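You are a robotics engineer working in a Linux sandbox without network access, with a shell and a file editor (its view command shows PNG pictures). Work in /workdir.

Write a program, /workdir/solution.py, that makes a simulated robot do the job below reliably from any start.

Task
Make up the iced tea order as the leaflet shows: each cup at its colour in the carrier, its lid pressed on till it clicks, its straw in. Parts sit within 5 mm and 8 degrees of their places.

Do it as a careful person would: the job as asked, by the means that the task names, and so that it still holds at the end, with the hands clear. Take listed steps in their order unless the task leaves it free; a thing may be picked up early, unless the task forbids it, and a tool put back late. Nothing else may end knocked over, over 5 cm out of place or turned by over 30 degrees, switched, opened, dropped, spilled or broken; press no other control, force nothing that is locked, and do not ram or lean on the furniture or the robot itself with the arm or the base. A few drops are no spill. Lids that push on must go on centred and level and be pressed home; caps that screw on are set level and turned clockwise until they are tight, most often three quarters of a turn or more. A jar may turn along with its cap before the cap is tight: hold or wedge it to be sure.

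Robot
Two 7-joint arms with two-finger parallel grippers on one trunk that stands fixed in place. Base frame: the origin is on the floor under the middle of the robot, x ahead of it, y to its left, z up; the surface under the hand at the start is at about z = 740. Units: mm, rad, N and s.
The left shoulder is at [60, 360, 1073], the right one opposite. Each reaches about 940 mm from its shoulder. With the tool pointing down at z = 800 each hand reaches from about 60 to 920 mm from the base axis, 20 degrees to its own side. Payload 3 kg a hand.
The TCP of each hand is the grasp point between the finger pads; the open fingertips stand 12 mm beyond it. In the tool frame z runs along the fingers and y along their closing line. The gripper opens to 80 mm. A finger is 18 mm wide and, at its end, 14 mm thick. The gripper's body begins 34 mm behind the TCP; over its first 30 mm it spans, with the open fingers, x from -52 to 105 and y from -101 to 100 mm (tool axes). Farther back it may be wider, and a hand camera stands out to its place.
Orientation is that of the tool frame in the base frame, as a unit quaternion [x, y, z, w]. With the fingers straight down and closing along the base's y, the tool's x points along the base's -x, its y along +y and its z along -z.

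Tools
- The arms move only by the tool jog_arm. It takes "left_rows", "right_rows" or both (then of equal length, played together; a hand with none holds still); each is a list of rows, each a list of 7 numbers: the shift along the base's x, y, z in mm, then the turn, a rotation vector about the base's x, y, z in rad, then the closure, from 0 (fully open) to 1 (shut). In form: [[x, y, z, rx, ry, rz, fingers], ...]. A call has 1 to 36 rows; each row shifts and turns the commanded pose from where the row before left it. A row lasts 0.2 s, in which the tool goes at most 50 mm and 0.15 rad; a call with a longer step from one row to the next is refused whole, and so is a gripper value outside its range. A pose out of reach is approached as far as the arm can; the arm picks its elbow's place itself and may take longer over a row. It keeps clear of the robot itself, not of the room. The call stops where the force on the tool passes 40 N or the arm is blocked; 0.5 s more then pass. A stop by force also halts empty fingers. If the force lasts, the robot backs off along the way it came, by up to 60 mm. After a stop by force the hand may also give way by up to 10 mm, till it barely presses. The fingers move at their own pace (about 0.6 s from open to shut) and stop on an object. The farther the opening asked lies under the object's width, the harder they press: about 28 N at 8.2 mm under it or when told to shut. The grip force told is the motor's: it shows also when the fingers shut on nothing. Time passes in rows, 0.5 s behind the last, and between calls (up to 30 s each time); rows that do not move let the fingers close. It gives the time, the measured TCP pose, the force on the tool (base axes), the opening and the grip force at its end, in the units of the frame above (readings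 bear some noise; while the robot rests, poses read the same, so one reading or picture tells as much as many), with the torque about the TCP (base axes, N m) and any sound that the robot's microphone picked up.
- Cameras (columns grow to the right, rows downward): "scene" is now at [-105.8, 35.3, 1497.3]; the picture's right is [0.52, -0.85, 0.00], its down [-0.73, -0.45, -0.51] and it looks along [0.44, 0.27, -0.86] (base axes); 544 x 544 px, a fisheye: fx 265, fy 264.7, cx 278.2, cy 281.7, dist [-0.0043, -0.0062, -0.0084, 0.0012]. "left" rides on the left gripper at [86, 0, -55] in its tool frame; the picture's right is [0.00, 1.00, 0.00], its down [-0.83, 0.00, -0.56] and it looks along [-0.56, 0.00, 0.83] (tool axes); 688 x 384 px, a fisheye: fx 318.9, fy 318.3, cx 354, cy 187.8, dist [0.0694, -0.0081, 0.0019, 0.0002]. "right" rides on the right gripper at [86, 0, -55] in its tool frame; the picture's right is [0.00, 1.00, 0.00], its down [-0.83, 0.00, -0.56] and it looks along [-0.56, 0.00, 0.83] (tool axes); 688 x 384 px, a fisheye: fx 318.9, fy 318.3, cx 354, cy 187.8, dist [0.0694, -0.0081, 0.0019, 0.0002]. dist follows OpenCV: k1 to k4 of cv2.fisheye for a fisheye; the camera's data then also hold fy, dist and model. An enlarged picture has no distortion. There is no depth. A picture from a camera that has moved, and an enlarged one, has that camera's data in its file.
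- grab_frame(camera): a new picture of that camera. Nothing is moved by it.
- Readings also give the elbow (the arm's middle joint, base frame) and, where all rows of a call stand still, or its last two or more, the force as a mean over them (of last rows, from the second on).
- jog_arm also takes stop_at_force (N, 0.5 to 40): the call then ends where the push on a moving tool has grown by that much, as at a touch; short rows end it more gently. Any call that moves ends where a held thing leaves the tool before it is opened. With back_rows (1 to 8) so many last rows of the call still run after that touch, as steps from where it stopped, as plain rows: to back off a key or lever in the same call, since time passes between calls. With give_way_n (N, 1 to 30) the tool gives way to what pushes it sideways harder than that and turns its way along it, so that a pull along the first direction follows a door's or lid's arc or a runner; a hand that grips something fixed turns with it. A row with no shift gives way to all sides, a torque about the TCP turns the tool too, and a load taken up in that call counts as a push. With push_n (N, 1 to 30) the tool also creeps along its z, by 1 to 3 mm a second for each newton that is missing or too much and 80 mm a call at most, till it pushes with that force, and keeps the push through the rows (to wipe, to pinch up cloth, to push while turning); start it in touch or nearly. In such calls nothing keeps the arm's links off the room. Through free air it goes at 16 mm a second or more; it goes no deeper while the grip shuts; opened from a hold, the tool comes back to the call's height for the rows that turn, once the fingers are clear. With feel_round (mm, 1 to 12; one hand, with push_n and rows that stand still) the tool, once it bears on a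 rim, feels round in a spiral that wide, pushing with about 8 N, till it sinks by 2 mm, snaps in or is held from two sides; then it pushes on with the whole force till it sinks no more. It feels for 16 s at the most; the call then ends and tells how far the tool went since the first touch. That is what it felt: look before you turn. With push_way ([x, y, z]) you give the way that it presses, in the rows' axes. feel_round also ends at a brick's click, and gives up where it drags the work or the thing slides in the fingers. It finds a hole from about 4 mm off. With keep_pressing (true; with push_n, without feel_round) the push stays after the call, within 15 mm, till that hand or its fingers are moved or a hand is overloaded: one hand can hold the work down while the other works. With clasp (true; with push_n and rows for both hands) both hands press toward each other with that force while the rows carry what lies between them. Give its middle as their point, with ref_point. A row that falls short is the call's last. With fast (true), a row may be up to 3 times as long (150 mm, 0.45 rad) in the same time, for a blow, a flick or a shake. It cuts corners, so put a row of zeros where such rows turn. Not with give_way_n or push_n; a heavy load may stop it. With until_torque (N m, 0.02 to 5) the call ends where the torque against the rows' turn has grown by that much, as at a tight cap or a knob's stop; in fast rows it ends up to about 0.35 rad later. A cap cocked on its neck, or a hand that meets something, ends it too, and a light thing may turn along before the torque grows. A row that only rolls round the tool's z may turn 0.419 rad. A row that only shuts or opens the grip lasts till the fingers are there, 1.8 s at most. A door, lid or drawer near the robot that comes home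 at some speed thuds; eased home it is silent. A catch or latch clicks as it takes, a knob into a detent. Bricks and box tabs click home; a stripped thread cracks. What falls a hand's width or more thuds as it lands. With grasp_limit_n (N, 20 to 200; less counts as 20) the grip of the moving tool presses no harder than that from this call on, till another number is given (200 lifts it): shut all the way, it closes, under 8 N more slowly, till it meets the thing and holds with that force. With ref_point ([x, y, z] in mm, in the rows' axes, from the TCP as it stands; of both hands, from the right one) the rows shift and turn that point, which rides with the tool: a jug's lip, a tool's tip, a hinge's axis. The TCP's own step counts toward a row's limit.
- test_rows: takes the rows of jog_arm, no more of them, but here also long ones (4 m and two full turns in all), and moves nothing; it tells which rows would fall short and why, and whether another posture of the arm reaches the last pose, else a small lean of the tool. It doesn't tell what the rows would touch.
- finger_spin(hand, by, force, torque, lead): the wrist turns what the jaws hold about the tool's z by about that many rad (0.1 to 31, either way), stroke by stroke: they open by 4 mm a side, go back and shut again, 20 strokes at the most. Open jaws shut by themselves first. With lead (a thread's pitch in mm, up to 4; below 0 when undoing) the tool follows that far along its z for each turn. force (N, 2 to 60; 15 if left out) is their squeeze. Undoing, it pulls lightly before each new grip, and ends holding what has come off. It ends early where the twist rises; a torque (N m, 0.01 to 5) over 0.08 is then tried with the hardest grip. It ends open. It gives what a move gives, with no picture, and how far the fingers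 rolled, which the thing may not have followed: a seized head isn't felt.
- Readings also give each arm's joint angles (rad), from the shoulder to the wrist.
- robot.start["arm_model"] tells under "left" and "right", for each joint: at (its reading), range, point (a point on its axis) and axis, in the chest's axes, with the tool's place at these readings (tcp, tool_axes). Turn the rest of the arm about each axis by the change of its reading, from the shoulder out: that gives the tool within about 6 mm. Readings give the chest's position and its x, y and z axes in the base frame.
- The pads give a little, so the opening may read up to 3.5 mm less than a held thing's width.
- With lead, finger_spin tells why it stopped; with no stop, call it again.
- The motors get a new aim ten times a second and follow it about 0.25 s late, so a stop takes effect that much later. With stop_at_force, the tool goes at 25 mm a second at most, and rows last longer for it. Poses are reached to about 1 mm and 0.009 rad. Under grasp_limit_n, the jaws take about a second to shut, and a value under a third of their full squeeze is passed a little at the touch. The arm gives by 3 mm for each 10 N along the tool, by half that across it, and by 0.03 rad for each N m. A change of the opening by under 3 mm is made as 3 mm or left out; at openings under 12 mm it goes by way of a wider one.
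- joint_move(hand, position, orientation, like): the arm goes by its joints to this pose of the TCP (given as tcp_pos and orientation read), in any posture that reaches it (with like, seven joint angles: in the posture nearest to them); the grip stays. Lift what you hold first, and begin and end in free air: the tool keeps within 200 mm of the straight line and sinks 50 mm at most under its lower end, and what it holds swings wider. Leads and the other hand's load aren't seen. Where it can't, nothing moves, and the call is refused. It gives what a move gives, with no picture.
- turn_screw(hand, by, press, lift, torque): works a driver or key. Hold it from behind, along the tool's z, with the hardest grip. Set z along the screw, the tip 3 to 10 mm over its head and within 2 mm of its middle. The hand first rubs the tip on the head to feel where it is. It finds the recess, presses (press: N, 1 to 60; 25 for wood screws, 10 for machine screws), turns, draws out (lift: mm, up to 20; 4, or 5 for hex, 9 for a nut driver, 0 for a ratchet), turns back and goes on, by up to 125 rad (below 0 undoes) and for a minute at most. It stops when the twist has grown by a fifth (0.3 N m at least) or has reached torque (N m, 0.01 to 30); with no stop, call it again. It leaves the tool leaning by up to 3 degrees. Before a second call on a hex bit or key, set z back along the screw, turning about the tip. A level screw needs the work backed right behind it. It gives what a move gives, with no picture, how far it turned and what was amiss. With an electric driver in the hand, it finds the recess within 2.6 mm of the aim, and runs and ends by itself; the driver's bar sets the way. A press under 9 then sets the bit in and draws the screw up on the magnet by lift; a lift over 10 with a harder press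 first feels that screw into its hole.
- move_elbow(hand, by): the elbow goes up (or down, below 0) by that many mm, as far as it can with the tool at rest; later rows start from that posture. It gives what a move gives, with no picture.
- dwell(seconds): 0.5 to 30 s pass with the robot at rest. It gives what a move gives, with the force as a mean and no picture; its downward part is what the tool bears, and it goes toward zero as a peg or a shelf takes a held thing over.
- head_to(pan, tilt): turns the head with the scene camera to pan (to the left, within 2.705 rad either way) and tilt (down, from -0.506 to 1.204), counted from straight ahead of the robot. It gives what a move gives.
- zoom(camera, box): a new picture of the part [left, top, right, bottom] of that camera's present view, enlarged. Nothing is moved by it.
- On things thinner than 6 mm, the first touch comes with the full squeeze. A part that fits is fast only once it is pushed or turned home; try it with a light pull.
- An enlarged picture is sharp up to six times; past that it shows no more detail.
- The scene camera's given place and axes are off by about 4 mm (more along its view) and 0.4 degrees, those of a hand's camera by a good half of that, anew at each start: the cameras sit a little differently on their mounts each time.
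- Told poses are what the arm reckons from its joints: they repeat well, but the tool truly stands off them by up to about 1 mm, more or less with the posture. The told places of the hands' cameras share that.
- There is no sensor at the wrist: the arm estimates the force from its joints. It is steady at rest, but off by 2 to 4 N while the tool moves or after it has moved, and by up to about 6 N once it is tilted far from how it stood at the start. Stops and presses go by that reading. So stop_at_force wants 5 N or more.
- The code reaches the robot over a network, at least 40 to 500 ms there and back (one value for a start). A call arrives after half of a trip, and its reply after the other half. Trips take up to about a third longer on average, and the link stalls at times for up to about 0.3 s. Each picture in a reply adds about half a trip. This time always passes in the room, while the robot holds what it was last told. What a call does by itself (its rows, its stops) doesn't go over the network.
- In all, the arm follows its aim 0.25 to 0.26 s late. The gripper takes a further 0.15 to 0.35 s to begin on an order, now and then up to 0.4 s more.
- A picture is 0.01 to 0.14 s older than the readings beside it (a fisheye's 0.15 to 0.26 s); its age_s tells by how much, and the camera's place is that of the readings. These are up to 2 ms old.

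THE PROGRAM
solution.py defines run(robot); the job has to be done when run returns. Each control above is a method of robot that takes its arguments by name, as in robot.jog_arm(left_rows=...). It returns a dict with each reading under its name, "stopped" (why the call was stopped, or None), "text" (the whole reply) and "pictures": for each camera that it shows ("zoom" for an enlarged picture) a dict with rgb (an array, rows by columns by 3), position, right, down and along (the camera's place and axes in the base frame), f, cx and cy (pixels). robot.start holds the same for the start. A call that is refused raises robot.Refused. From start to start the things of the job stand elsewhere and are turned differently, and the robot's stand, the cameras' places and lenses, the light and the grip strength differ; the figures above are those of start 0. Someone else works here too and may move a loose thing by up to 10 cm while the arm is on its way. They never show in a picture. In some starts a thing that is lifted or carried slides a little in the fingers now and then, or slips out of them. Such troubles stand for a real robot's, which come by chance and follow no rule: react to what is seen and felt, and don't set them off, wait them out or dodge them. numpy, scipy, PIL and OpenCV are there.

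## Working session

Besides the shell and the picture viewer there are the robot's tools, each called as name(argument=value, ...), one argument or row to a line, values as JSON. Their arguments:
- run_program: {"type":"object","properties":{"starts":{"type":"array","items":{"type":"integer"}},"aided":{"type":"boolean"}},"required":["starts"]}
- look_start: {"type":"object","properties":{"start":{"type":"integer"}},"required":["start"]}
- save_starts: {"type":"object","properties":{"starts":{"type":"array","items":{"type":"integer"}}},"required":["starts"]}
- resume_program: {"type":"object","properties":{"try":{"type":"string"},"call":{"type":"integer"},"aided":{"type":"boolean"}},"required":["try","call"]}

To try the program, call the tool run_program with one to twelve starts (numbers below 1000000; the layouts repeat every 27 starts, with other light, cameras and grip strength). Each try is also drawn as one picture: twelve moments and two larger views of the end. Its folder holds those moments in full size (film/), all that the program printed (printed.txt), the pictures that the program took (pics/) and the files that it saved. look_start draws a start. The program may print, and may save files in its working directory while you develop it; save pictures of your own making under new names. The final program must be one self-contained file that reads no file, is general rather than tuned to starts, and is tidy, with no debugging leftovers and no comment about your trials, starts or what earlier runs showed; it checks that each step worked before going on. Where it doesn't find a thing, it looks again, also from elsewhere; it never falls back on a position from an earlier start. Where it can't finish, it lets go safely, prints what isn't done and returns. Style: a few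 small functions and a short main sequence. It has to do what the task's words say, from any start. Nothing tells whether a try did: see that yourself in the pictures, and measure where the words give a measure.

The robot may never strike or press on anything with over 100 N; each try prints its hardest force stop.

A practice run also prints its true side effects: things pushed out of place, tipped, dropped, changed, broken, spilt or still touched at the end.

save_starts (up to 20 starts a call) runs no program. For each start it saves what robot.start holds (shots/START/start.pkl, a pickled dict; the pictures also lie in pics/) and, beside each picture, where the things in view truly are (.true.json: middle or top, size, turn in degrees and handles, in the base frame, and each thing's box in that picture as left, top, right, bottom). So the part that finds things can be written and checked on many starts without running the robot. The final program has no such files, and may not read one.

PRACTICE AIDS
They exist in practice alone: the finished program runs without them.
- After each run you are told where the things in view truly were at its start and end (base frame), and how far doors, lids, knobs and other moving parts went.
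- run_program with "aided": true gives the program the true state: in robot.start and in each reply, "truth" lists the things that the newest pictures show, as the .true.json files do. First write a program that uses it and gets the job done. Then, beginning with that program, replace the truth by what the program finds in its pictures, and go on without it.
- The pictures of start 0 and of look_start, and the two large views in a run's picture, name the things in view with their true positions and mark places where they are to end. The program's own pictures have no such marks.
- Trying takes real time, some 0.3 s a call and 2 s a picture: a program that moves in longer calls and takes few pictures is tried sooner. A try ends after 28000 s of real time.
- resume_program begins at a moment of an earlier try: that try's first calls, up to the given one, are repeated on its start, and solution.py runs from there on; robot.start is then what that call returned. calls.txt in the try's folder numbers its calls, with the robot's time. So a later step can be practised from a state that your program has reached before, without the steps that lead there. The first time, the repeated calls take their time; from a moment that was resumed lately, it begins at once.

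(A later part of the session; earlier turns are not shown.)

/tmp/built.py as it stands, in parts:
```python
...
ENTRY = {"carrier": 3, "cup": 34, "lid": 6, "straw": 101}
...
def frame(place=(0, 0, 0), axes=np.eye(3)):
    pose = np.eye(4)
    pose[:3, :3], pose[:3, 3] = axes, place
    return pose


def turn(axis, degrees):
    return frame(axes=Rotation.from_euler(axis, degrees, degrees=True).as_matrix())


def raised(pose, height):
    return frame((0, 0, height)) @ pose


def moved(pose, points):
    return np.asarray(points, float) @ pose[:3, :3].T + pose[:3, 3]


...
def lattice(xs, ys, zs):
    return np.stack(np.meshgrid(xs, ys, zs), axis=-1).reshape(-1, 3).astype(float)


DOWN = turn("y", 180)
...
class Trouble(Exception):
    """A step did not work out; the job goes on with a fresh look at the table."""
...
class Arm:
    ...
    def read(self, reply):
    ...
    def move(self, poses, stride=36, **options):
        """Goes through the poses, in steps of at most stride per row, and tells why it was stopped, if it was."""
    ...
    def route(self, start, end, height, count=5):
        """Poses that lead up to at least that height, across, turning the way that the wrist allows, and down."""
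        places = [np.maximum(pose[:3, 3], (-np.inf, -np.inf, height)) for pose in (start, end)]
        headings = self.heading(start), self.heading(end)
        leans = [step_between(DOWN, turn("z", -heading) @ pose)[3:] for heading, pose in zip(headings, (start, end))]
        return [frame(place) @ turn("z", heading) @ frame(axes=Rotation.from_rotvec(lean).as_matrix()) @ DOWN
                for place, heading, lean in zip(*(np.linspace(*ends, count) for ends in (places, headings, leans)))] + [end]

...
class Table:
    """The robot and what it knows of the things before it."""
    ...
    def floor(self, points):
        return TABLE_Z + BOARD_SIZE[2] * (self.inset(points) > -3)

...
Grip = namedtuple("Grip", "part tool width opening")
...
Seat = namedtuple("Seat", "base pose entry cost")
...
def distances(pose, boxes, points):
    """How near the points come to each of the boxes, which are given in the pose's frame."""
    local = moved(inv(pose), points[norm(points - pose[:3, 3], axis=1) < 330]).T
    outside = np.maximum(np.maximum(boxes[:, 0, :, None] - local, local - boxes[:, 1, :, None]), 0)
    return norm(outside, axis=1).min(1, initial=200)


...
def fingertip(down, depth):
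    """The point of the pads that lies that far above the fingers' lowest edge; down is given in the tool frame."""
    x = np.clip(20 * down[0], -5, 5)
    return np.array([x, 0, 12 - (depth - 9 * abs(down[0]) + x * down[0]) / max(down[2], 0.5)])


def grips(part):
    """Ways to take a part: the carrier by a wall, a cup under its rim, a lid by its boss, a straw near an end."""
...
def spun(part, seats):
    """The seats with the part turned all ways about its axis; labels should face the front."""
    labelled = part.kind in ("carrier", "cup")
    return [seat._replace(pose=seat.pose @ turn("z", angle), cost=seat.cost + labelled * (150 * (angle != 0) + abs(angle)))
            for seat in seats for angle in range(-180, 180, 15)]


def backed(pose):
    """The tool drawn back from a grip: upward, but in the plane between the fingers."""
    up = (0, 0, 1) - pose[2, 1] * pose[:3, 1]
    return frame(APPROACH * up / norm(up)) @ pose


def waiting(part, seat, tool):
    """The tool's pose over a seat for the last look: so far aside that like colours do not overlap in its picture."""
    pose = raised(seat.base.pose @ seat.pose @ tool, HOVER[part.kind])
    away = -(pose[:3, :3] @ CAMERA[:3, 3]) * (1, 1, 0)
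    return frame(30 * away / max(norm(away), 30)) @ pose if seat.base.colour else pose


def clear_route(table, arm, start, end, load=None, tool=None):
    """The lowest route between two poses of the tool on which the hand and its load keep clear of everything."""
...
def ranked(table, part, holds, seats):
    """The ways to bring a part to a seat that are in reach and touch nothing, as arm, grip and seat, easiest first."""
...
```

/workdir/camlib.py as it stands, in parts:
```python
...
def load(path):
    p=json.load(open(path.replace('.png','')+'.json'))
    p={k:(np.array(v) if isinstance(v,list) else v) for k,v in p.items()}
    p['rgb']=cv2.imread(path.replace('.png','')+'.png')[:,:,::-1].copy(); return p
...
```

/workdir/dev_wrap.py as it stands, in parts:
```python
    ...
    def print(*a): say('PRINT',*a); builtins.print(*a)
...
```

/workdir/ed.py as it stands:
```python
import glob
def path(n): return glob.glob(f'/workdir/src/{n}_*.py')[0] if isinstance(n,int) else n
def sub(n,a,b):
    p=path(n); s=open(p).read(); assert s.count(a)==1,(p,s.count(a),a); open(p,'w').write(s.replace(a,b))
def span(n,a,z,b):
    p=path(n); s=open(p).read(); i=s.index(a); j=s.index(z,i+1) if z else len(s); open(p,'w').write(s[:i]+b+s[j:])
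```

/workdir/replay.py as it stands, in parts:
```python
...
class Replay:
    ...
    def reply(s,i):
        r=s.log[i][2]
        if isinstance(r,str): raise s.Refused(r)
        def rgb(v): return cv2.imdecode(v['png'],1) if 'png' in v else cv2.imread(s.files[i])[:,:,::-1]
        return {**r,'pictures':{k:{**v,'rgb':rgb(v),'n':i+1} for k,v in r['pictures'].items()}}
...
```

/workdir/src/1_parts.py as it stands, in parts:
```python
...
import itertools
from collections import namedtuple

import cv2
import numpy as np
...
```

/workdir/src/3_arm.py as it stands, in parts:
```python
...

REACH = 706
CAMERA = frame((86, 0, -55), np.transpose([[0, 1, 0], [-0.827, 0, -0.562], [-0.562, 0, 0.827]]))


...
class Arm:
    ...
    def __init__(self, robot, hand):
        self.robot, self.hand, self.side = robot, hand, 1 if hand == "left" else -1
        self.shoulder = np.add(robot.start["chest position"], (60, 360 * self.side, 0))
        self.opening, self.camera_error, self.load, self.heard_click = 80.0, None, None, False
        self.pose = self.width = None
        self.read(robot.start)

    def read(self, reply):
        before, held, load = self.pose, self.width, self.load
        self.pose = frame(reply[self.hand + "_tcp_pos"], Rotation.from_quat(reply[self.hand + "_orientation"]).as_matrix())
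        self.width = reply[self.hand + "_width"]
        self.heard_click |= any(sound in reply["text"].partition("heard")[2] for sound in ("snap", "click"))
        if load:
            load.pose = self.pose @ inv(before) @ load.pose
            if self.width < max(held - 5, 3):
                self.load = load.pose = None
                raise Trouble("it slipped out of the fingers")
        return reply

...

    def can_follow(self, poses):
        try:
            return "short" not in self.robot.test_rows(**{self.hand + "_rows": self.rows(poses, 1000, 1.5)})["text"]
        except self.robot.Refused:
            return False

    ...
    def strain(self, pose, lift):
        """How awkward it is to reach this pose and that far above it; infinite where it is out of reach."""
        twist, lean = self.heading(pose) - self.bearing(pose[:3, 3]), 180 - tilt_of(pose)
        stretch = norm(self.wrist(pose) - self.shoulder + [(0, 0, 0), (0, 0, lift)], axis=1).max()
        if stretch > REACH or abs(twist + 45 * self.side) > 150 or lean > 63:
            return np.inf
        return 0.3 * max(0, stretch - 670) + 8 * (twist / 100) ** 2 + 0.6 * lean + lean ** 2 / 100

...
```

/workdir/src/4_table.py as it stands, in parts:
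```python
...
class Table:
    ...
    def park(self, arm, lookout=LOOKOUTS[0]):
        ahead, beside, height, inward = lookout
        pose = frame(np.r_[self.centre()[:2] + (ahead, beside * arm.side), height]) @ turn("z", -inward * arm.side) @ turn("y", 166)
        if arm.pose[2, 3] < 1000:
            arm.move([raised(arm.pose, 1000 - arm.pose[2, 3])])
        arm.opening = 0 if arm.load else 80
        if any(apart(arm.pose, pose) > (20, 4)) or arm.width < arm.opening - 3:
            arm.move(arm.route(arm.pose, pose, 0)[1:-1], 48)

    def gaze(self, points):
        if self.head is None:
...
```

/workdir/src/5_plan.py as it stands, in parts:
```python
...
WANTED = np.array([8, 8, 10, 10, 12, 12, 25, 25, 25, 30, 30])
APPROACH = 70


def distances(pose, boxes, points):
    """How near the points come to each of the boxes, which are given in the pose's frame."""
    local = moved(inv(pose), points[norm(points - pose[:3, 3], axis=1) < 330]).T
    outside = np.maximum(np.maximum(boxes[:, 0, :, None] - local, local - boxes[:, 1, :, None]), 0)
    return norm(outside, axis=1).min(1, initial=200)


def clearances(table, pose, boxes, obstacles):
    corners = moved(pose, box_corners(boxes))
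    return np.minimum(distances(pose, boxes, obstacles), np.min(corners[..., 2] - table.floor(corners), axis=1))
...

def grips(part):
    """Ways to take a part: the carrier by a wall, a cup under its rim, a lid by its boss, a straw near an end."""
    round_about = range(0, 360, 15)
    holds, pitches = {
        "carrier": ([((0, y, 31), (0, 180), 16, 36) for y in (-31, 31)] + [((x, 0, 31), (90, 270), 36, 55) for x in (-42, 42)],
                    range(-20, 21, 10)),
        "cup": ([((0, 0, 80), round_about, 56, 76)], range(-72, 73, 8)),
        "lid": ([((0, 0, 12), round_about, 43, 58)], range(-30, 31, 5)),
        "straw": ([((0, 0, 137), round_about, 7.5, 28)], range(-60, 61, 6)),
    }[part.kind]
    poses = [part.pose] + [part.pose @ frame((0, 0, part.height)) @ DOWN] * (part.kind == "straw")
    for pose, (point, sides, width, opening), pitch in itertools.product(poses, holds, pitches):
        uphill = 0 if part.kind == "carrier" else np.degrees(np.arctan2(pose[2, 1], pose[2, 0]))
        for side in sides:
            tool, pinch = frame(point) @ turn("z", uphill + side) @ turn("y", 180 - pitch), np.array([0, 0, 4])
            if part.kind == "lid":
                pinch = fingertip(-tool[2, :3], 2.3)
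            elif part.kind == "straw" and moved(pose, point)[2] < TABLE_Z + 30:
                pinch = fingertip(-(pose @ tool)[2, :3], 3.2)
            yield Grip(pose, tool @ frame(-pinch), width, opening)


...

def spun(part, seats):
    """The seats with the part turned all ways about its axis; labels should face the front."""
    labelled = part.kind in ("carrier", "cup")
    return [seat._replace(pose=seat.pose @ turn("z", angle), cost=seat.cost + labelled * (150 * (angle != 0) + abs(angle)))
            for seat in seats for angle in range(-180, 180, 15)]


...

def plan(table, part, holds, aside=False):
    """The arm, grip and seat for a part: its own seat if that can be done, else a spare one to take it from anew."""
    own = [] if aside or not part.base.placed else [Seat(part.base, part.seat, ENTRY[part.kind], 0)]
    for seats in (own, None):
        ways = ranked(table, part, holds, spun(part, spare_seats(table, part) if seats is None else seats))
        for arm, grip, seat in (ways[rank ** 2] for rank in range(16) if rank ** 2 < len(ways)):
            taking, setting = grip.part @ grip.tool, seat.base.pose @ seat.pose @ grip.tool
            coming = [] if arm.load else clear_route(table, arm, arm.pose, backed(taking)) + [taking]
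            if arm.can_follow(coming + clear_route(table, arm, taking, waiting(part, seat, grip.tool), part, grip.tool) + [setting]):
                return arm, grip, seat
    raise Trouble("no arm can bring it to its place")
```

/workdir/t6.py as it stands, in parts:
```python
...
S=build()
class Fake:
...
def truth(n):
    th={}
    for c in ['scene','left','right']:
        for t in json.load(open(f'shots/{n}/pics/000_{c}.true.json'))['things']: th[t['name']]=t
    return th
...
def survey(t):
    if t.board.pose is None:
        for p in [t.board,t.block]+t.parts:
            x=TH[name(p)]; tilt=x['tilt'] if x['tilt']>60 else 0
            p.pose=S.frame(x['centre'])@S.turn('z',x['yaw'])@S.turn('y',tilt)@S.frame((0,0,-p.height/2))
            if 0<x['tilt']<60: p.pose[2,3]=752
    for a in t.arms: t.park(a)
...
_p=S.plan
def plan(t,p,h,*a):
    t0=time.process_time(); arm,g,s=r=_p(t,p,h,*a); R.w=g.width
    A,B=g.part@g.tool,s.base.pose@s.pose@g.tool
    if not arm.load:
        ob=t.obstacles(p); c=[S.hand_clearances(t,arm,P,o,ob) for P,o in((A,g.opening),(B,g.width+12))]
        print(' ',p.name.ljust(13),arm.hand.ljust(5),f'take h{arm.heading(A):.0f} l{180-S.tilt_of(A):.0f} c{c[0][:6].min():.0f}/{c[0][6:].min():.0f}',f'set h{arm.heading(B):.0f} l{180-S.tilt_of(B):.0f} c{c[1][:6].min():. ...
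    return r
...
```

```bash
cd /workdir && python3 - <<'EOF'
import pickle,numpy as np
for d,h,lim in (('014_start2','right',180),('014_start8','left',130)):
  st,log=pickle.load(open(f'/workdir/runs/{d}/log.pkl','rb')); prev=np.zeros(7)
  for i,(m,k,r) in enumerate(log[:lim]):
    if m=='jog_arm' and h+'_rows' in k:
        q=np.array(r[h+'_joint angles'])
        if np.abs(q-prev).max()>.25: print(i,np.round(q,1).tolist(),np.int32(r[h+'_elbow']),np.int32(r[h+'_tcp_pos'])); prev=q
  print()
EOF
grep -h short runs/014_start{0,8,23}/trace.txt | cut -c1-200; grep -h PLAN runs/014_start{0,8}/trace.txt | grep -v held | cut -c1-100
```

```text
1 [0.1, -0.5, -0.1, 2.5, 0.1, 0.9, -0.5] [ -20 -375 1389] [ 490 -370 1109]
14 [0.6, 0.5, 0.1, 2.1, -0.2, 0.5, -2.3] [ 237 -239 1319] [549   0 856]
22 [0.9, 0.7, -0.4, 2.0, 0.3, 0.4, 0.3] [ 244 -181 1275] [622 -59 807]
29 [1.0, 0.3, -0.6, 2.0, 0.1, 0.8, 0.5] [ 181 -242 1351] [622 -61 999]
30 [0.8, -0.7, -0.7, 2.5, -0.4, 1.0, -0.1] [  -8 -505 1358] [ 490 -349 1109]
35 [1.0, 0.9, -0.4, 1.3, 0.3, 1.1, 0.4] [ 234 -129 1223] [599 156 904]
43 [0.8, -0.7, -0.7, 2.5, -0.5, 1.0, -0.1] [  -7 -511 1354] [ 490 -349 1110]
56 [1.0, -0.8, -0.9, 2.4, -0.5, 1.1, -0.7] [  20 -557 1330] [ 490 -348 1110]
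67 [0.8, -0.7, -0.7, 2.5, -0.4, 1.0, -0.1] [  -5 -506 1356] [ 491 -349 1110]
82 [1.0, -0.8, -0.9, 2.4, -0.4, 1.1, -0.8] [  21 -556 1331] [ 491 -349 1110]
93 [0.8, -0.7, -0.7, 2.5, -0.4, 1.0, -0.1] [  -7 -504 1357] [ 490 -349 1110]
108 [1.0, -0.8, -0.9, 2.4, -0.5, 1.1, -0.8] [  23 -557 1330] [ 490 -349 1110]
119 [0.8, -0.7, -0.7, 2.5, -0.4, 1.0, -0.1] [  -8 -503 1358] [ 490 -349 1109]
124 [1.0, 0.6, -0.8, 2.1, 0.6, 0.7, -1.2] [ 229 -199 1301] [ 617 -217  843]
130 [1.2, 0.7, -0.9, 1.8, 0.6, 1.0, -0.4] [ 207 -165 1289] [651 -88 933]
144 [1.0, -0.8, -0.9, 2.5, -0.6, 1.1, 0.1] [   7 -556 1328] [ 491 -349 1110]
149 [2.7, -1.0, -2.2, 1.6, -0.9, 1.0, 0.5] [ 354 -419 1201] [ 717 -154  843]
163 [2.8, -0.9, -2.0, 1.7, -0.9, 1.2, 0.6] [ 344 -390 1232] [627 -18 928]
169 [1.3, -1.1, -1.0, 2.5, -0.9, 1.3, 0.3] [  46 -632 1254] [ 490 -349 1110]
174 [2.2, -1.0, -2.0, 1.8, -1.1, 1.1, 0.5] [ 286 -557 1202] [ 685 -352  845]

0 [0.1, -0.5, -0.2, 2.5, 0.0, 0.9, -0.5] [ -21  384 1388] [ 490  383 1109]
6 [0.1, -0.2, -0.3, 2.3, 0.1, 0.9, -0.7] [  69  386 1397] [ 568  467 1110]
15 [0.3, 0.4, -0.0, 2.1, 0.0, 0.6, 0.4] [ 263  301 1321] [634 203 855]
24 [0.3, 0.7, 0.0, 1.8, -0.0, 0.6, 0.3] [ 318  286 1258] [682 180 787]
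27 [0.3, 0.4, 0.0, 1.8, -0.0, 1.0, 0.3] [ 243  309 1339] [682 180 999]
28 [0.0, -0.3, -0.2, 2.3, 0.1, 0.9, -0.7] [  50  381 1398] [ 547  467 1110]
33 [1.9, -0.5, -2.1, 2.5, -2.7, 0.3, -0.9] [ 182  509 1335] [510 369 839]
41 [2.8, -0.8, -2.2, 1.9, -2.1, 0.6, 1.9] [ 327  394 1257] [680  55 888]
47 [2.6, -1.2, -2.0, 2.0, -2.3, 0.9, 1.7] [ 359  461 1156] [679  54 839]
53 [2.4, -1.0, -1.7, 2.0, -2.0, 1.0, 1.5] [ 321  474 1234] [ 678   52 1000]
54 [1.3, -1.2, -1.2, 2.2, -1.0, 1.4, 0.1] [  62  654 1216] [ 547  466 1109]
60 [2.3, -1.3, -1.9, 1.3, -1.2, 1.4, 0.2] [ 317  547 1148] [789 481 905]
66 [2.5, -1.1, -1.9, 1.7, -1.1, 1.2, 1.7] [ 346  465 1186] [683 137 890]
78 [1.4, -1.3, -1.1, 2.2, -1.1, 1.5, 0.1] [  77  667 1182] [ 549  468 1109]
84 [2.6, -1.3, -1.9, 1.0, -1.3, 1.4, 1.0] [ 373  440 1123] [854 313 905]
90 [2.2, -1.4, -1.7, 1.8, -1.3, 1.4, -0.7] [ 318  554 1121] [682 221 889]
104 [1.3, -1.2, -1.1, 2.2, -1.1, 1.4, 0.1] [  68  659 1204] [ 548  468 1110]
119 [1.5, -1.4, -1.1, 2.1, -1.0, 1.6, -0.7] [  99  669 1169] [ 548  468 1110]
129 [1.3, -1.2, -1.2, 2.2, -1.1, 1.4, 0.1] [  66  656 1208] [ 547  468 1109]

#205 right hand would fall short: row 14 (row 14: joint 4 at its end (1 is at the shoulder); short by 37.0 mm and 0.0 rad; another posture of the arm reaches the last pose)
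#206 right hand would fall short: row 14 (row 14: joint 4 at its end (1 is at the shoulder); short by 35.0 mm and 0.0 rad; another posture of the arm reaches the last pose)
#207 right hand would fall short: row 12, 13 (row 12: the arm is stretched; short by 6.0 mm and 0.0 rad; another posture of the arm reaches the last pose)
#162 right hand would fall short: row 12, 13 (row 12: the arm is stretched; short by 22.0 mm and 0.035 rad; another posture of the arm reaches the last pose)
#163 right hand would fall short: row 12, 13 (row 12: the arm is stretched; short by 22.0 mm and 0.017 rad; another posture of the arm reaches the last pose)
#164 right hand would fall short: row 12, 13 (row 12: the arm is stretched; short by 22.0 mm and 0.052 rad; another posture of the arm reaches the last pose)
#165 right hand would fall short: row 12, 13 (row 12: the arm is stretched; short by 23.0 mm and 0.017 rad; another posture of the arm reaches the last pose)
#166 right hand would fall short: row 12, 13 (row 12: the arm is stretched; short by 23.0 mm and 0.07 rad; another posture of the arm reaches the last pose)
#167 right hand would fall short: row 12, 13 (row 12: the arm is stretched; short by 28.0 mm and 0.017 rad; another posture of the arm reaches the last pose)
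#111 left hand would fall short: row 5, 6, 7, 8 (row 5: the arm would meet the other arm; short by 21.0 mm and 0.0 rad; another posture of the arm reaches the last pose)
#112 left hand would fall short: row 6, 7, 8 (row 6: the arm would meet the other arm; short by 104.0 mm and 0.0 rad; another posture of the arm reaches the last pose)
PLAN carrier left take h49 l5 set h0 l0 board [-40. -55.  12.] spin 0 cpu 3.9
PLAN red cup left take h-178 l39 set h-9 l48 carrier [84.  0.  4.] spin 0 cpu 0.5
PLAN green cup left take h85 l34 set h-26 l56 carrier [0. 0. 4.] spin -90 cpu 0.3
PLAN green cup left take h87 l55 set h-158 l32 carrier [0. 0. 4.] spin 60 cpu 0.4
PLAN green cup left take h-44 l1 set h-87 l0 carrier [0. 0. 4.] spin 0 cpu 1.1
PLAN yellow cup left take h-45 l0 set h-45 l0 carrier [-84.   0.   4.] spin 0 cpu 0.7
PLAN red lid right take h49 l5 set h45 l5 red cup [ 0.  0. 89.] spin -120 cpu 1.4
PLAN green lid right take h15 l25 set h45 l25 green cup [ 0.  0. 89.] spin 120 cpu 0.3
PLAN green lid right take h-2 l15 set h45 l15 green cup [ 0.  0. 89.] spin -120 cpu 1.1
PLAN yellow lid right take h15 l0 set h45 l0 board [180. -55.  12.] spin 120 cpu 3.0
PLAN yellow lid left take h-54 l0 set h-15 l0 yellow cup [ 0.  0. 89.] spin -180 cpu 1.3
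PLAN red straw left take h-60 l6 set h-30 l6 red lid [  0.   0. -85.] spin 120 cpu 0.9
PLAN green straw left take h30 l12 set h-15 l12 green lid [  0.   0. -85.] spin 45 cpu 1.1
PLAN yellow straw left take h-15 l6 set h-15 l6 yellow lid [  0.   0. -85.] spin 90 cpu 1.0
PLAN yellow straw left take h-0 l6 set h-15 l6 yellow lid [  0.   0. -85.] spin 75 cpu 1.1
PLAN carrier left take h10 l0 set h0 l0 board [  0. -55.  12.] spin 0 cpu 4.3
PLAN red cup left take h-182 l39 set h-7 l48 carrier [84.  0.  4.] spin 0 cpu 0.4
PLAN green cup left take h-8 l0 set h45 l0 carrier [0. 0. 4.] spin 0 cpu 0.7
PLAN yellow cup left take h32 l8 set h-90 l8 carrier [-84.   0.   4.] spin 0 cpu 0.7
PLAN red lid right take h32 l0 set h30 l0 red cup [ 0.  0. 89.] spin -15 cpu 1.5
PLAN green lid right take h17 l10 set h45 l10 green cup [ 0.  0. 89.] spin 15 cpu 0.5
PLAN yellow lid right take h75 l25 set h45 l25 yellow cup [ 0.  0. 89.] spin 60 cpu 1.8
PLAN red straw left take h-45 l0 set h-30 l0 red lid [  0.   0. -85.] spin 105 cpu 1.0
PLAN green straw left take h-45 l12 set h-15 l12 green lid [  0.   0. -85.] spin 120 cpu 1.1
PLAN yellow straw left take h-15 l6 set h-15 l6 yellow lid [  0.   0. -85.] spin 90 cpu 1.2
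```

```bash
cd /workdir && python3 - <<'EOF'
from ed import *
sub(3,'''        self.pose = self.width = None
''','''        self.pose = self.width = self.joints = None
''')
sub(3,'''        self.width = reply[self.hand + "_width"]
''','''        self.width, self.joints = reply[self.hand + "_width"], reply[self.hand + "_joint angles"]
''')
sub(3,'''    def can_follow(''','''    def straighten(self):
        """Brings the elbow back up where it has wandered to the side, since that shortens the arm's reach."""
        if abs(self.joints[2]) > 0.5 and not self.load:
            with suppress(self.robot.Refused):
                self.read(self.robot.joint_move(hand=self.hand, position=self.pose[:3, 3].tolist(), like=ELBOW_UP,
                                                orientation=Rotation.from_matrix(self.pose[:3, :3]).as_quat().tolist()))

    def can_follow(''')
sub(3,'REACH = 706\n','REACH = 706\nELBOW_UP = [0, 0, 0, 2, 0, 1, 0]\n')
sub(3,'or lean > 63:','or lean > 92:')
sub(1,'from collections import namedtuple\n','from collections import namedtuple\nfrom contextlib import suppress\n')
sub(4,'''            arm.move(arm.route(arm.pose, pose, 0)[1:-1], 48)
''','''            arm.move(arm.route(arm.pose, pose, 0)[1:-1], 48)
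            arm.straighten()
''')
span(5,'def grips(','def spun(','''def grips(table, part):
    """Ways to take a part: the carrier by a wall, a cup under its rim, a lid by its boss, a straw toward an end."""
    poses = [part.pose] + [part.pose @ frame((0, 0, part.height)) @ DOWN] * (part.kind == "straw")
    for pose, (point, sides, pitches, width, opening) in itertools.product(poses, HOLDS[part.kind]):
        uphill = turn("z", 0 if part.kind == "carrier" else np.degrees(np.arctan2(pose[2, 1], pose[2, 0])))
        if part.kind == "straw":
            pose, uphill = pose @ uphill, np.eye(4)
        above = moved(pose, point)[2] - table.floor(moved(pose, point))
        for side, pitch in itertools.product(sides, pitches):
            tool, pinch = frame(point) @ uphill @ turn("z", side) @ turn("y", 180 - pitch), np.array([0, 0, 4])
            if part.kind == "lid":
                pinch = fingertip(-tool[2, :3], 2.3)
            elif part.kind == "straw" and above < 12:
                pinch = fingertip(-(pose @ tool)[2, :3], max(above, 4) - 0.8)
            if (pose @ tool)[2, 2] < -0.4:
                yield Grip(pose, tool @ frame(-pinch), width, opening)


def spare_seats(table, part):
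    """Free places to stand a part: the block's empty holes for a straw, else on the board or in front of it."""
    obstacles = table.obstacles(part)
    if part.kind == "straw":
        holes = [frame((x, 0, 5)) for x in (-50, 0, 50) if table.block.pose is not None]
        return [Seat(table.block, hole, 28, 0) for hole in holes
                if distances(raised(table.block.pose @ hole, 50), part.bounds, obstacles)[0] > 12]
    seats = []
    for x, y, z in np.vstack([lattice(range(-240, 241, 20), range(-85, -24, 15), 12), lattice(range(-240, 241, 40), (-190, -240), 0)]):
        room = distances(table.board.pose @ frame((x, y, z)), part.bounds, obstacles)[0]
        if room > 10:
            seats.append(Seat(table.board, frame((x, y, z)), 3, np.hypot(x, y + 55) / 8 + max(0, 50 - room) + 40 * (z == 0)))
    return sorted(seats, key=lambda seat: seat.cost)[:24:4]


def open_beds(table, part):
    """Places on the board with room all round, to lay a cup or straw where it can be taken at any slant."""
    if part.kind not in ("cup", "straw"):
        return []
    tilt, height = (86, 25.5) if part.kind == "cup" else (90, 4)
    lying = [frame((x, -40, 12 + height)) @ turn("z", side) @ turn("y", tilt) @ frame((0, 0, -part.height / 2))
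             for x in (-270, -130, 0, 130, 270) for side in (0, 180, 270)]
    obstacles = table.obstacles(part)
    return [Seat(table.board, pose, 3, 0) for pose in lying if distances(table.board.pose @ pose, part.bounds, obstacles)[0] > 60]


''')
sub(5,'''APPROACH = 70
''','''APPROACH = 70
# Where a part may be held, the tool's turns about the part's axis and slants to it, the width there, and the opening.
ALL_ROUND = range(0, 360, 15)
HOLDS = {
    "carrier": [((0, y, 31), (0, 180), range(-20, 21, 10), 16, 36) for y in (-31, 31)]
               + [((x, 0, 31), (90, 270), range(-20, 21, 10), 36, 55) for x in (-42, 42)],
    "cup": [((0, 0, 80), ALL_ROUND, range(-88, 89, 8), 56, 76)],
    "lid": [((0, 0, 12), ALL_ROUND, range(-30, 31, 5), 43, 58)],
    "straw": [((0, 0, 137), ALL_ROUND, range(-108, 109, 6), 7.5, 28)]
             + [((0, 0, z), (0, 180), (-105, -90, -75, 75, 90, 105), 7.5, 24) for z in (87, 112)],
}
''')
span(5,'def plan(',None,'''def plan(table, part, holds, aside=False):
    """The arm, grip and seat for a part: its own seat if that can be done, else a spare one to take it from anew."""
    own = [] if aside or not part.base.placed else [Seat(part.base, part.seat, ENTRY[part.kind], 0)]
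    for seats in (own, spare_seats(table, part), open_beds(table, part)):
        ways = ranked(table, part, holds, spun(part, seats)) if seats else []
        for arm, grip, seat in (ways[rank ** 2] for rank in range(20) if rank ** 2 < len(ways)):
            taking, setting = grip.part @ grip.tool, seat.base.pose @ seat.pose @ grip.tool
            coming = [] if arm.load else clear_route(table, arm, arm.pose, backed(taking)) + [taking]
            if arm.can_follow(coming + clear_route(table, arm, taking, waiting(part, seat, grip.tool), part, grip.tool) + [setting]):
                return arm, grip, seat
    raise Trouble("no arm can bring it to its place")


''')
sub(6,'grips(part)','grips(table, part)')
EOF
cat > t14.py <<'EOF'
# plans for straws lying at random
import sys
args=sys.argv[1:]; sys.argv=sys.argv[:1]
exec(open('t6.py').read())
rng=np.random.default_rng(1)
for n in map(int,args):
    TH=truth(n); R=Fake(n); t=S.Table(R); t.survey()
    for p in t.parts[:7]: p.pose=p.base.pose@p.seat; p.placed=True
    p=t.parts[7]; k=0
    while k<14:
        x,y,a=rng.uniform(-80,60),rng.uniform(-10,110),rng.uniform(0,360)
        P=t.board.pose@S.frame((x,y,16))@S.turn('z',a)@S.turn('y',90)
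        if S.distances(P,p.bounds,t.obstacles(p))[0]<7: continue
        k+=1; p.pose=P; print(n,int(x),int(y),int(a),end=' ')
        try: S.plan(t,p,list(itertools.product(t.arms,S.grips(t,p))))
        except S.Trouble: print('none')
EOF
python3 t14.py 0 21
```

```text
0 35 39 197 none
0 54 8 173 none
0 -79 21 151   red straw     left  take h62 l6 c1/6 set h0 l84 c24/25 cpu 0.9
0 37 36 350   red straw     right take h81 l18 c1/22 set h150 l72 c22/21 cpu 0.9
0 -17 34 171   red straw     left  take h82 l30 c1/19 set h-30 l60 c23/32 cpu 1.1
0 -4 44 344 none
0 43 27 7   red straw     right take h98 l18 c1/22 set h150 l72 c22/21 cpu 0.8
0 35 -2 33 none
0 -72 36 201   red straw     left  take h-68 l18 c1/22 set h-120 l72 c22/33 cpu 0.6
0 -60 108 0 none
0 -52 19 177   red straw     left  take h88 l30 c1/23 set h-30 l60 c23/32 cpu 1.0
0 -51 32 195   red straw     left  take h-74 l18 c1/22 set h-120 l72 c22/33 cpu 0.7
0 -49 28 195   red straw     left  take h-75 l18 c1/22 set h-120 l72 c22/33 cpu 0.7
0 -23 32 350 none
21 -67 15 357 none
21 19 26 184 none
21 -43 36 191   red straw     left  take h-77 l18 c1/22 set h-119 l72 c22/33 cpu 0.9
21 -57 23 151   red straw     left  take h62 l6 c1/5 set h1 l84 c24/25 cpu 1.2
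21 -66 35 164   red straw     left  take h75 l30 c1/7 set h-29 l60 c23/32 cpu 1.4
21 -77 9 111   red straw     left  take h23 l15 c1/11 set h-104 l75 c42/15 cpu 1.7
21 -60 40 192   red straw     left  take h-76 l18 c1/22 set h-119 l72 c22/33 cpu 0.8
21 45 22 355   red straw     right take h86 l18 c1/22 set h-59 l72 c22/23 cpu 0.9
21 -75 11 103   red straw     left  take h15 l15 c1/6 set h-104 l75 c42/15 cpu 1.3
21 -74 2 186   red straw     left  take h-82 l18 c1/22 set h-119 l72 c22/33 cpu 0.8
21 -28 5 164   red straw     left  take h75 l30 c1/23 set h-29 l60 c23/32 cpu 1.1
21 -43 4 12 none
21 -73 17 200   red straw     left  take h-68 l18 c1/22 set h-119 l72 c22/33 cpu 0.5
21 -61 34 155   red straw     left  take h66 l15 c1/6 set h-104 l75 c42/15 cpu 1.0
```

```bash
cd /workdir && ls && wc -l src/*.py && cat mk.sh && cat dev_wrap.py && cat ed.py
```

```text
body.py
camlib.py
dev_survey.py
dev_wrap.py
devlib.py
ed.py
mk.sh
mont.py
old
pics
replay.py
runs
shots
solution.py
src
start0
t1.py
t10.py
t11.py
t12.py
t13.py
t14.py
t2.py
t3.py
t4.py
t5.py
t6.py
t7.py
t8.py
t9.py
tab.py
vis.py
  149 src/1_parts.py
  264 src/2_vision.py
  144 src/3_arm.py
  189 src/4_table.py
  155 src/5_plan.py
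  144 src/6_job.py
 1045 total
#!/bin/bash
cd /workdir; cat src/[1-6]*.py > solution.py
for f in "$@"; do cat $f >> solution.py; done
python3 -c "import ast;ast.parse(open('/workdir/solution.py').read())"; wc -l solution.py


import pickle,time,traceback
_run=run
TRACE=[]
def say(*a): TRACE.append(' '.join(str(x) for x in a))
def desc(p): return None if p.pose is None else f"{p.middle().round(1).tolist()} t{tilt_of(p.pose):.1f} s{spin_of(p.pose):.0f}"
TRUTH={}
def truth_of(p):
    n={'carrier':'pulp cup carrier','block':'wooden straw block','board':'grey prep board','cup':f'{p.colour} tea cup','lid':f'{p.colour} cup lid','straw':f'{p.colour} straw'}[p.kind]
    t=TRUTH.get(n)
    if not t or p.pose is None: return ''
    return f"| err {(p.middle()-t['centre']).round(1).tolist()} T t{t['tilt']} y{t['yaw']}"
SNAPS=[];log=[]
def snap(t,what,*a):
    SNAPS.append(dict(what=what,args=a,at=len(log),truth=dict(TRUTH),head_error=t.head_error,head=t.head and {**t.head,'rgb':np.shape(t.head['rgb'])},
        parts={p.name:dict(pose=p.pose,placed=p.placed,closed=p.closed,tries=p.tries) for p in [t.board,t.block]+t.parts},
        arms=[dict(pose=a.pose,width=a.width,opening=a.opening,camera_error=a.camera_error,load=a.load and a.load.name) for a in t.arms]))
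def hook():
    global fit,plan,lower,confirm,aim
    _i=Table.inspect
    def ins(s,arm,a,*o,**k):
        snap(s,'inspect',arm.hand,a.name,*[x.name for x in o if isinstance(x,Part)]); return _i(s,arm,a,*o,**k)
    Table.inspect=ins
    _s=Table.survey
    def sur(s,*a,**k):
        snap(s,'survey'); return _s(s,*a,**k)
    Table.survey=sur
    _fit=fit; last=[0]
    def fit(*a,**k):
        r=_fit(*a,**k); last[0]=r[1]; return r
    _m=Table.measure
    def m(s,p,v,*a,**k):
        r=_m(s,p,v,*a,**k); say('  measure',p.name,len(v),f'{last[0]:.2f}','' if r else 'FAIL',desc(p),truth_of(p)); return r
    Table.measure=m
    _a=Table.align
    def al(s,v,p):
        e=v.eye.copy(); r=_a(s,v,p); say('  align',p.name,f'{last[0]:.2f}','' if r else 'FAIL',(v.eye-e).round(1)); return r
    Table.align=al
    _t=Table.track
    def tr(s,p):
        b=p.pose; t0=time.process_time(); _t(s,p)
        if p.pose is not b or b is None: say('  found',p.name,desc(p),None if p.pose is None else merit(s.views,p.shape,p.pose).round(2),truth_of(p),f'cpu {time.process_time()-t0:.1f}')
    Table.track=tr
    _p=plan
    def plan(t,p,h,*a):
        t0=time.process_time(); arm,g,s=r=_p(t,p,h,*a)
        A,B=g.part@g.tool,s.base.pose@s.pose@g.tool
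        say('PLAN',p.name,arm.hand,'held' if arm.load else f'take h{arm.heading(A):.0f} l{180-tilt_of(A):.0f}',f'set h{arm.heading(B):.0f} l{180-tilt_of(B):.0f}',s.base.name,s.pose[:3,3].round(),f'spin {spin_of(s.pose):.0f} cpu {time.process_time()-t0:.1f}'); return r
    plan=plan
    _l=lower
    def lower(*a):
        r=_l(*a); say('  lower',r); return r
    _c=confirm
    def confirm(t,a,p):
        r=_c(t,a,p); say('CONFIRM',p.name,p.placed,desc(p),truth_of(p)); return r
    _aim=aim
    def aim(t,a,p,s):
        b=p.pose; r=_aim(t,a,p,s); say('  aim',desc(p),truth_of(p),'change',apart(b,p.pose).round(1)); return r
    _f=Arm.feel
    def feel(s,pose,*a):
        r=_f(s,pose,*a); say('  feel',round(r,1),step_between(pose,s.pose)[:3].round(1)); return r
    Arm.feel=feel
def run(robot,live=True):
    global print
    import builtins
    def print(*a): say('PRINT',*a); builtins.print(*a)
    def slim(r): return {**r,'pictures':{k:{**v,'rgb':np.shape(v['rgb'])} for k,v in r.get('pictures',{}).items()}}
    class Rec:
        start=robot.start; Refused=robot.Refused
        def __getattr__(s,n):
            def f(**k):
                try: r=getattr(robot,n)(**k)
                except robot.Refused as e:
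                    log.append((n,k,str(e))); say(f'#{len(log)} {n} REFUSED',e); raise
                log.append((n,k,slim(r)))
                for t in r.get('truth') or []: TRUTH[t['name']]=t
                if n=='zoom': say(f'#{len(log)} zoom',k['camera'],k['box'])
                if n=='test_rows' and 'short' in r['text']: say(f'#{len(log)}',r['text'][:200])
                if n=='jog_arm':
                    h='left' if 'left_rows' in k else 'right'
                    extra=[l[:170] for l in r['text'].split('\n') if not l.startswith(('left','right','chest','head ','t:'))]
                    if r['stopped'] or 'heard' in r['text'] or len(k)>1: say(f'#{len(log)} t{r["t"]}',h,{a:b for a,b in k.items() if 'rows' not in a and a!='push_way'},r[h+'_tcp_pos'],'F',r[h+'_contact_force'],'w',r[h+'_width'],extra)
                return r
            return f
    hook()
    for t in robot.start.get('truth') or []: TRUTH[t['name']]=t
    try: _run(Rec())
    except Exception: print(traceback.format_exc())
    finally:
        if live:
            print('calls',len(log),'cpu',round(time.process_time()))
            pickle.dump((slim(robot.start),log),open('log.pkl','wb')); pickle.dump(SNAPS,open('snaps.pkl','wb')); open('trace.txt','w').write('\n'.join(TRACE)+'\n')
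import glob
def path(n): return glob.glob(f'/workdir/src/{n}_*.py')[0] if isinstance(n,int) else n
def sub(n,a,b):
    p=path(n); s=open(p).read(); assert s.count(a)==1,(p,s.count(a),a); open(p,'w').write(s.replace(a,b))
def span(n,a,z,b):
    p=path(n); s=open(p).read(); i=s.index(a); j=s.index(z,i+1) if z else len(s); open(p,'w').write(s[:i]+b+s[j:])
```

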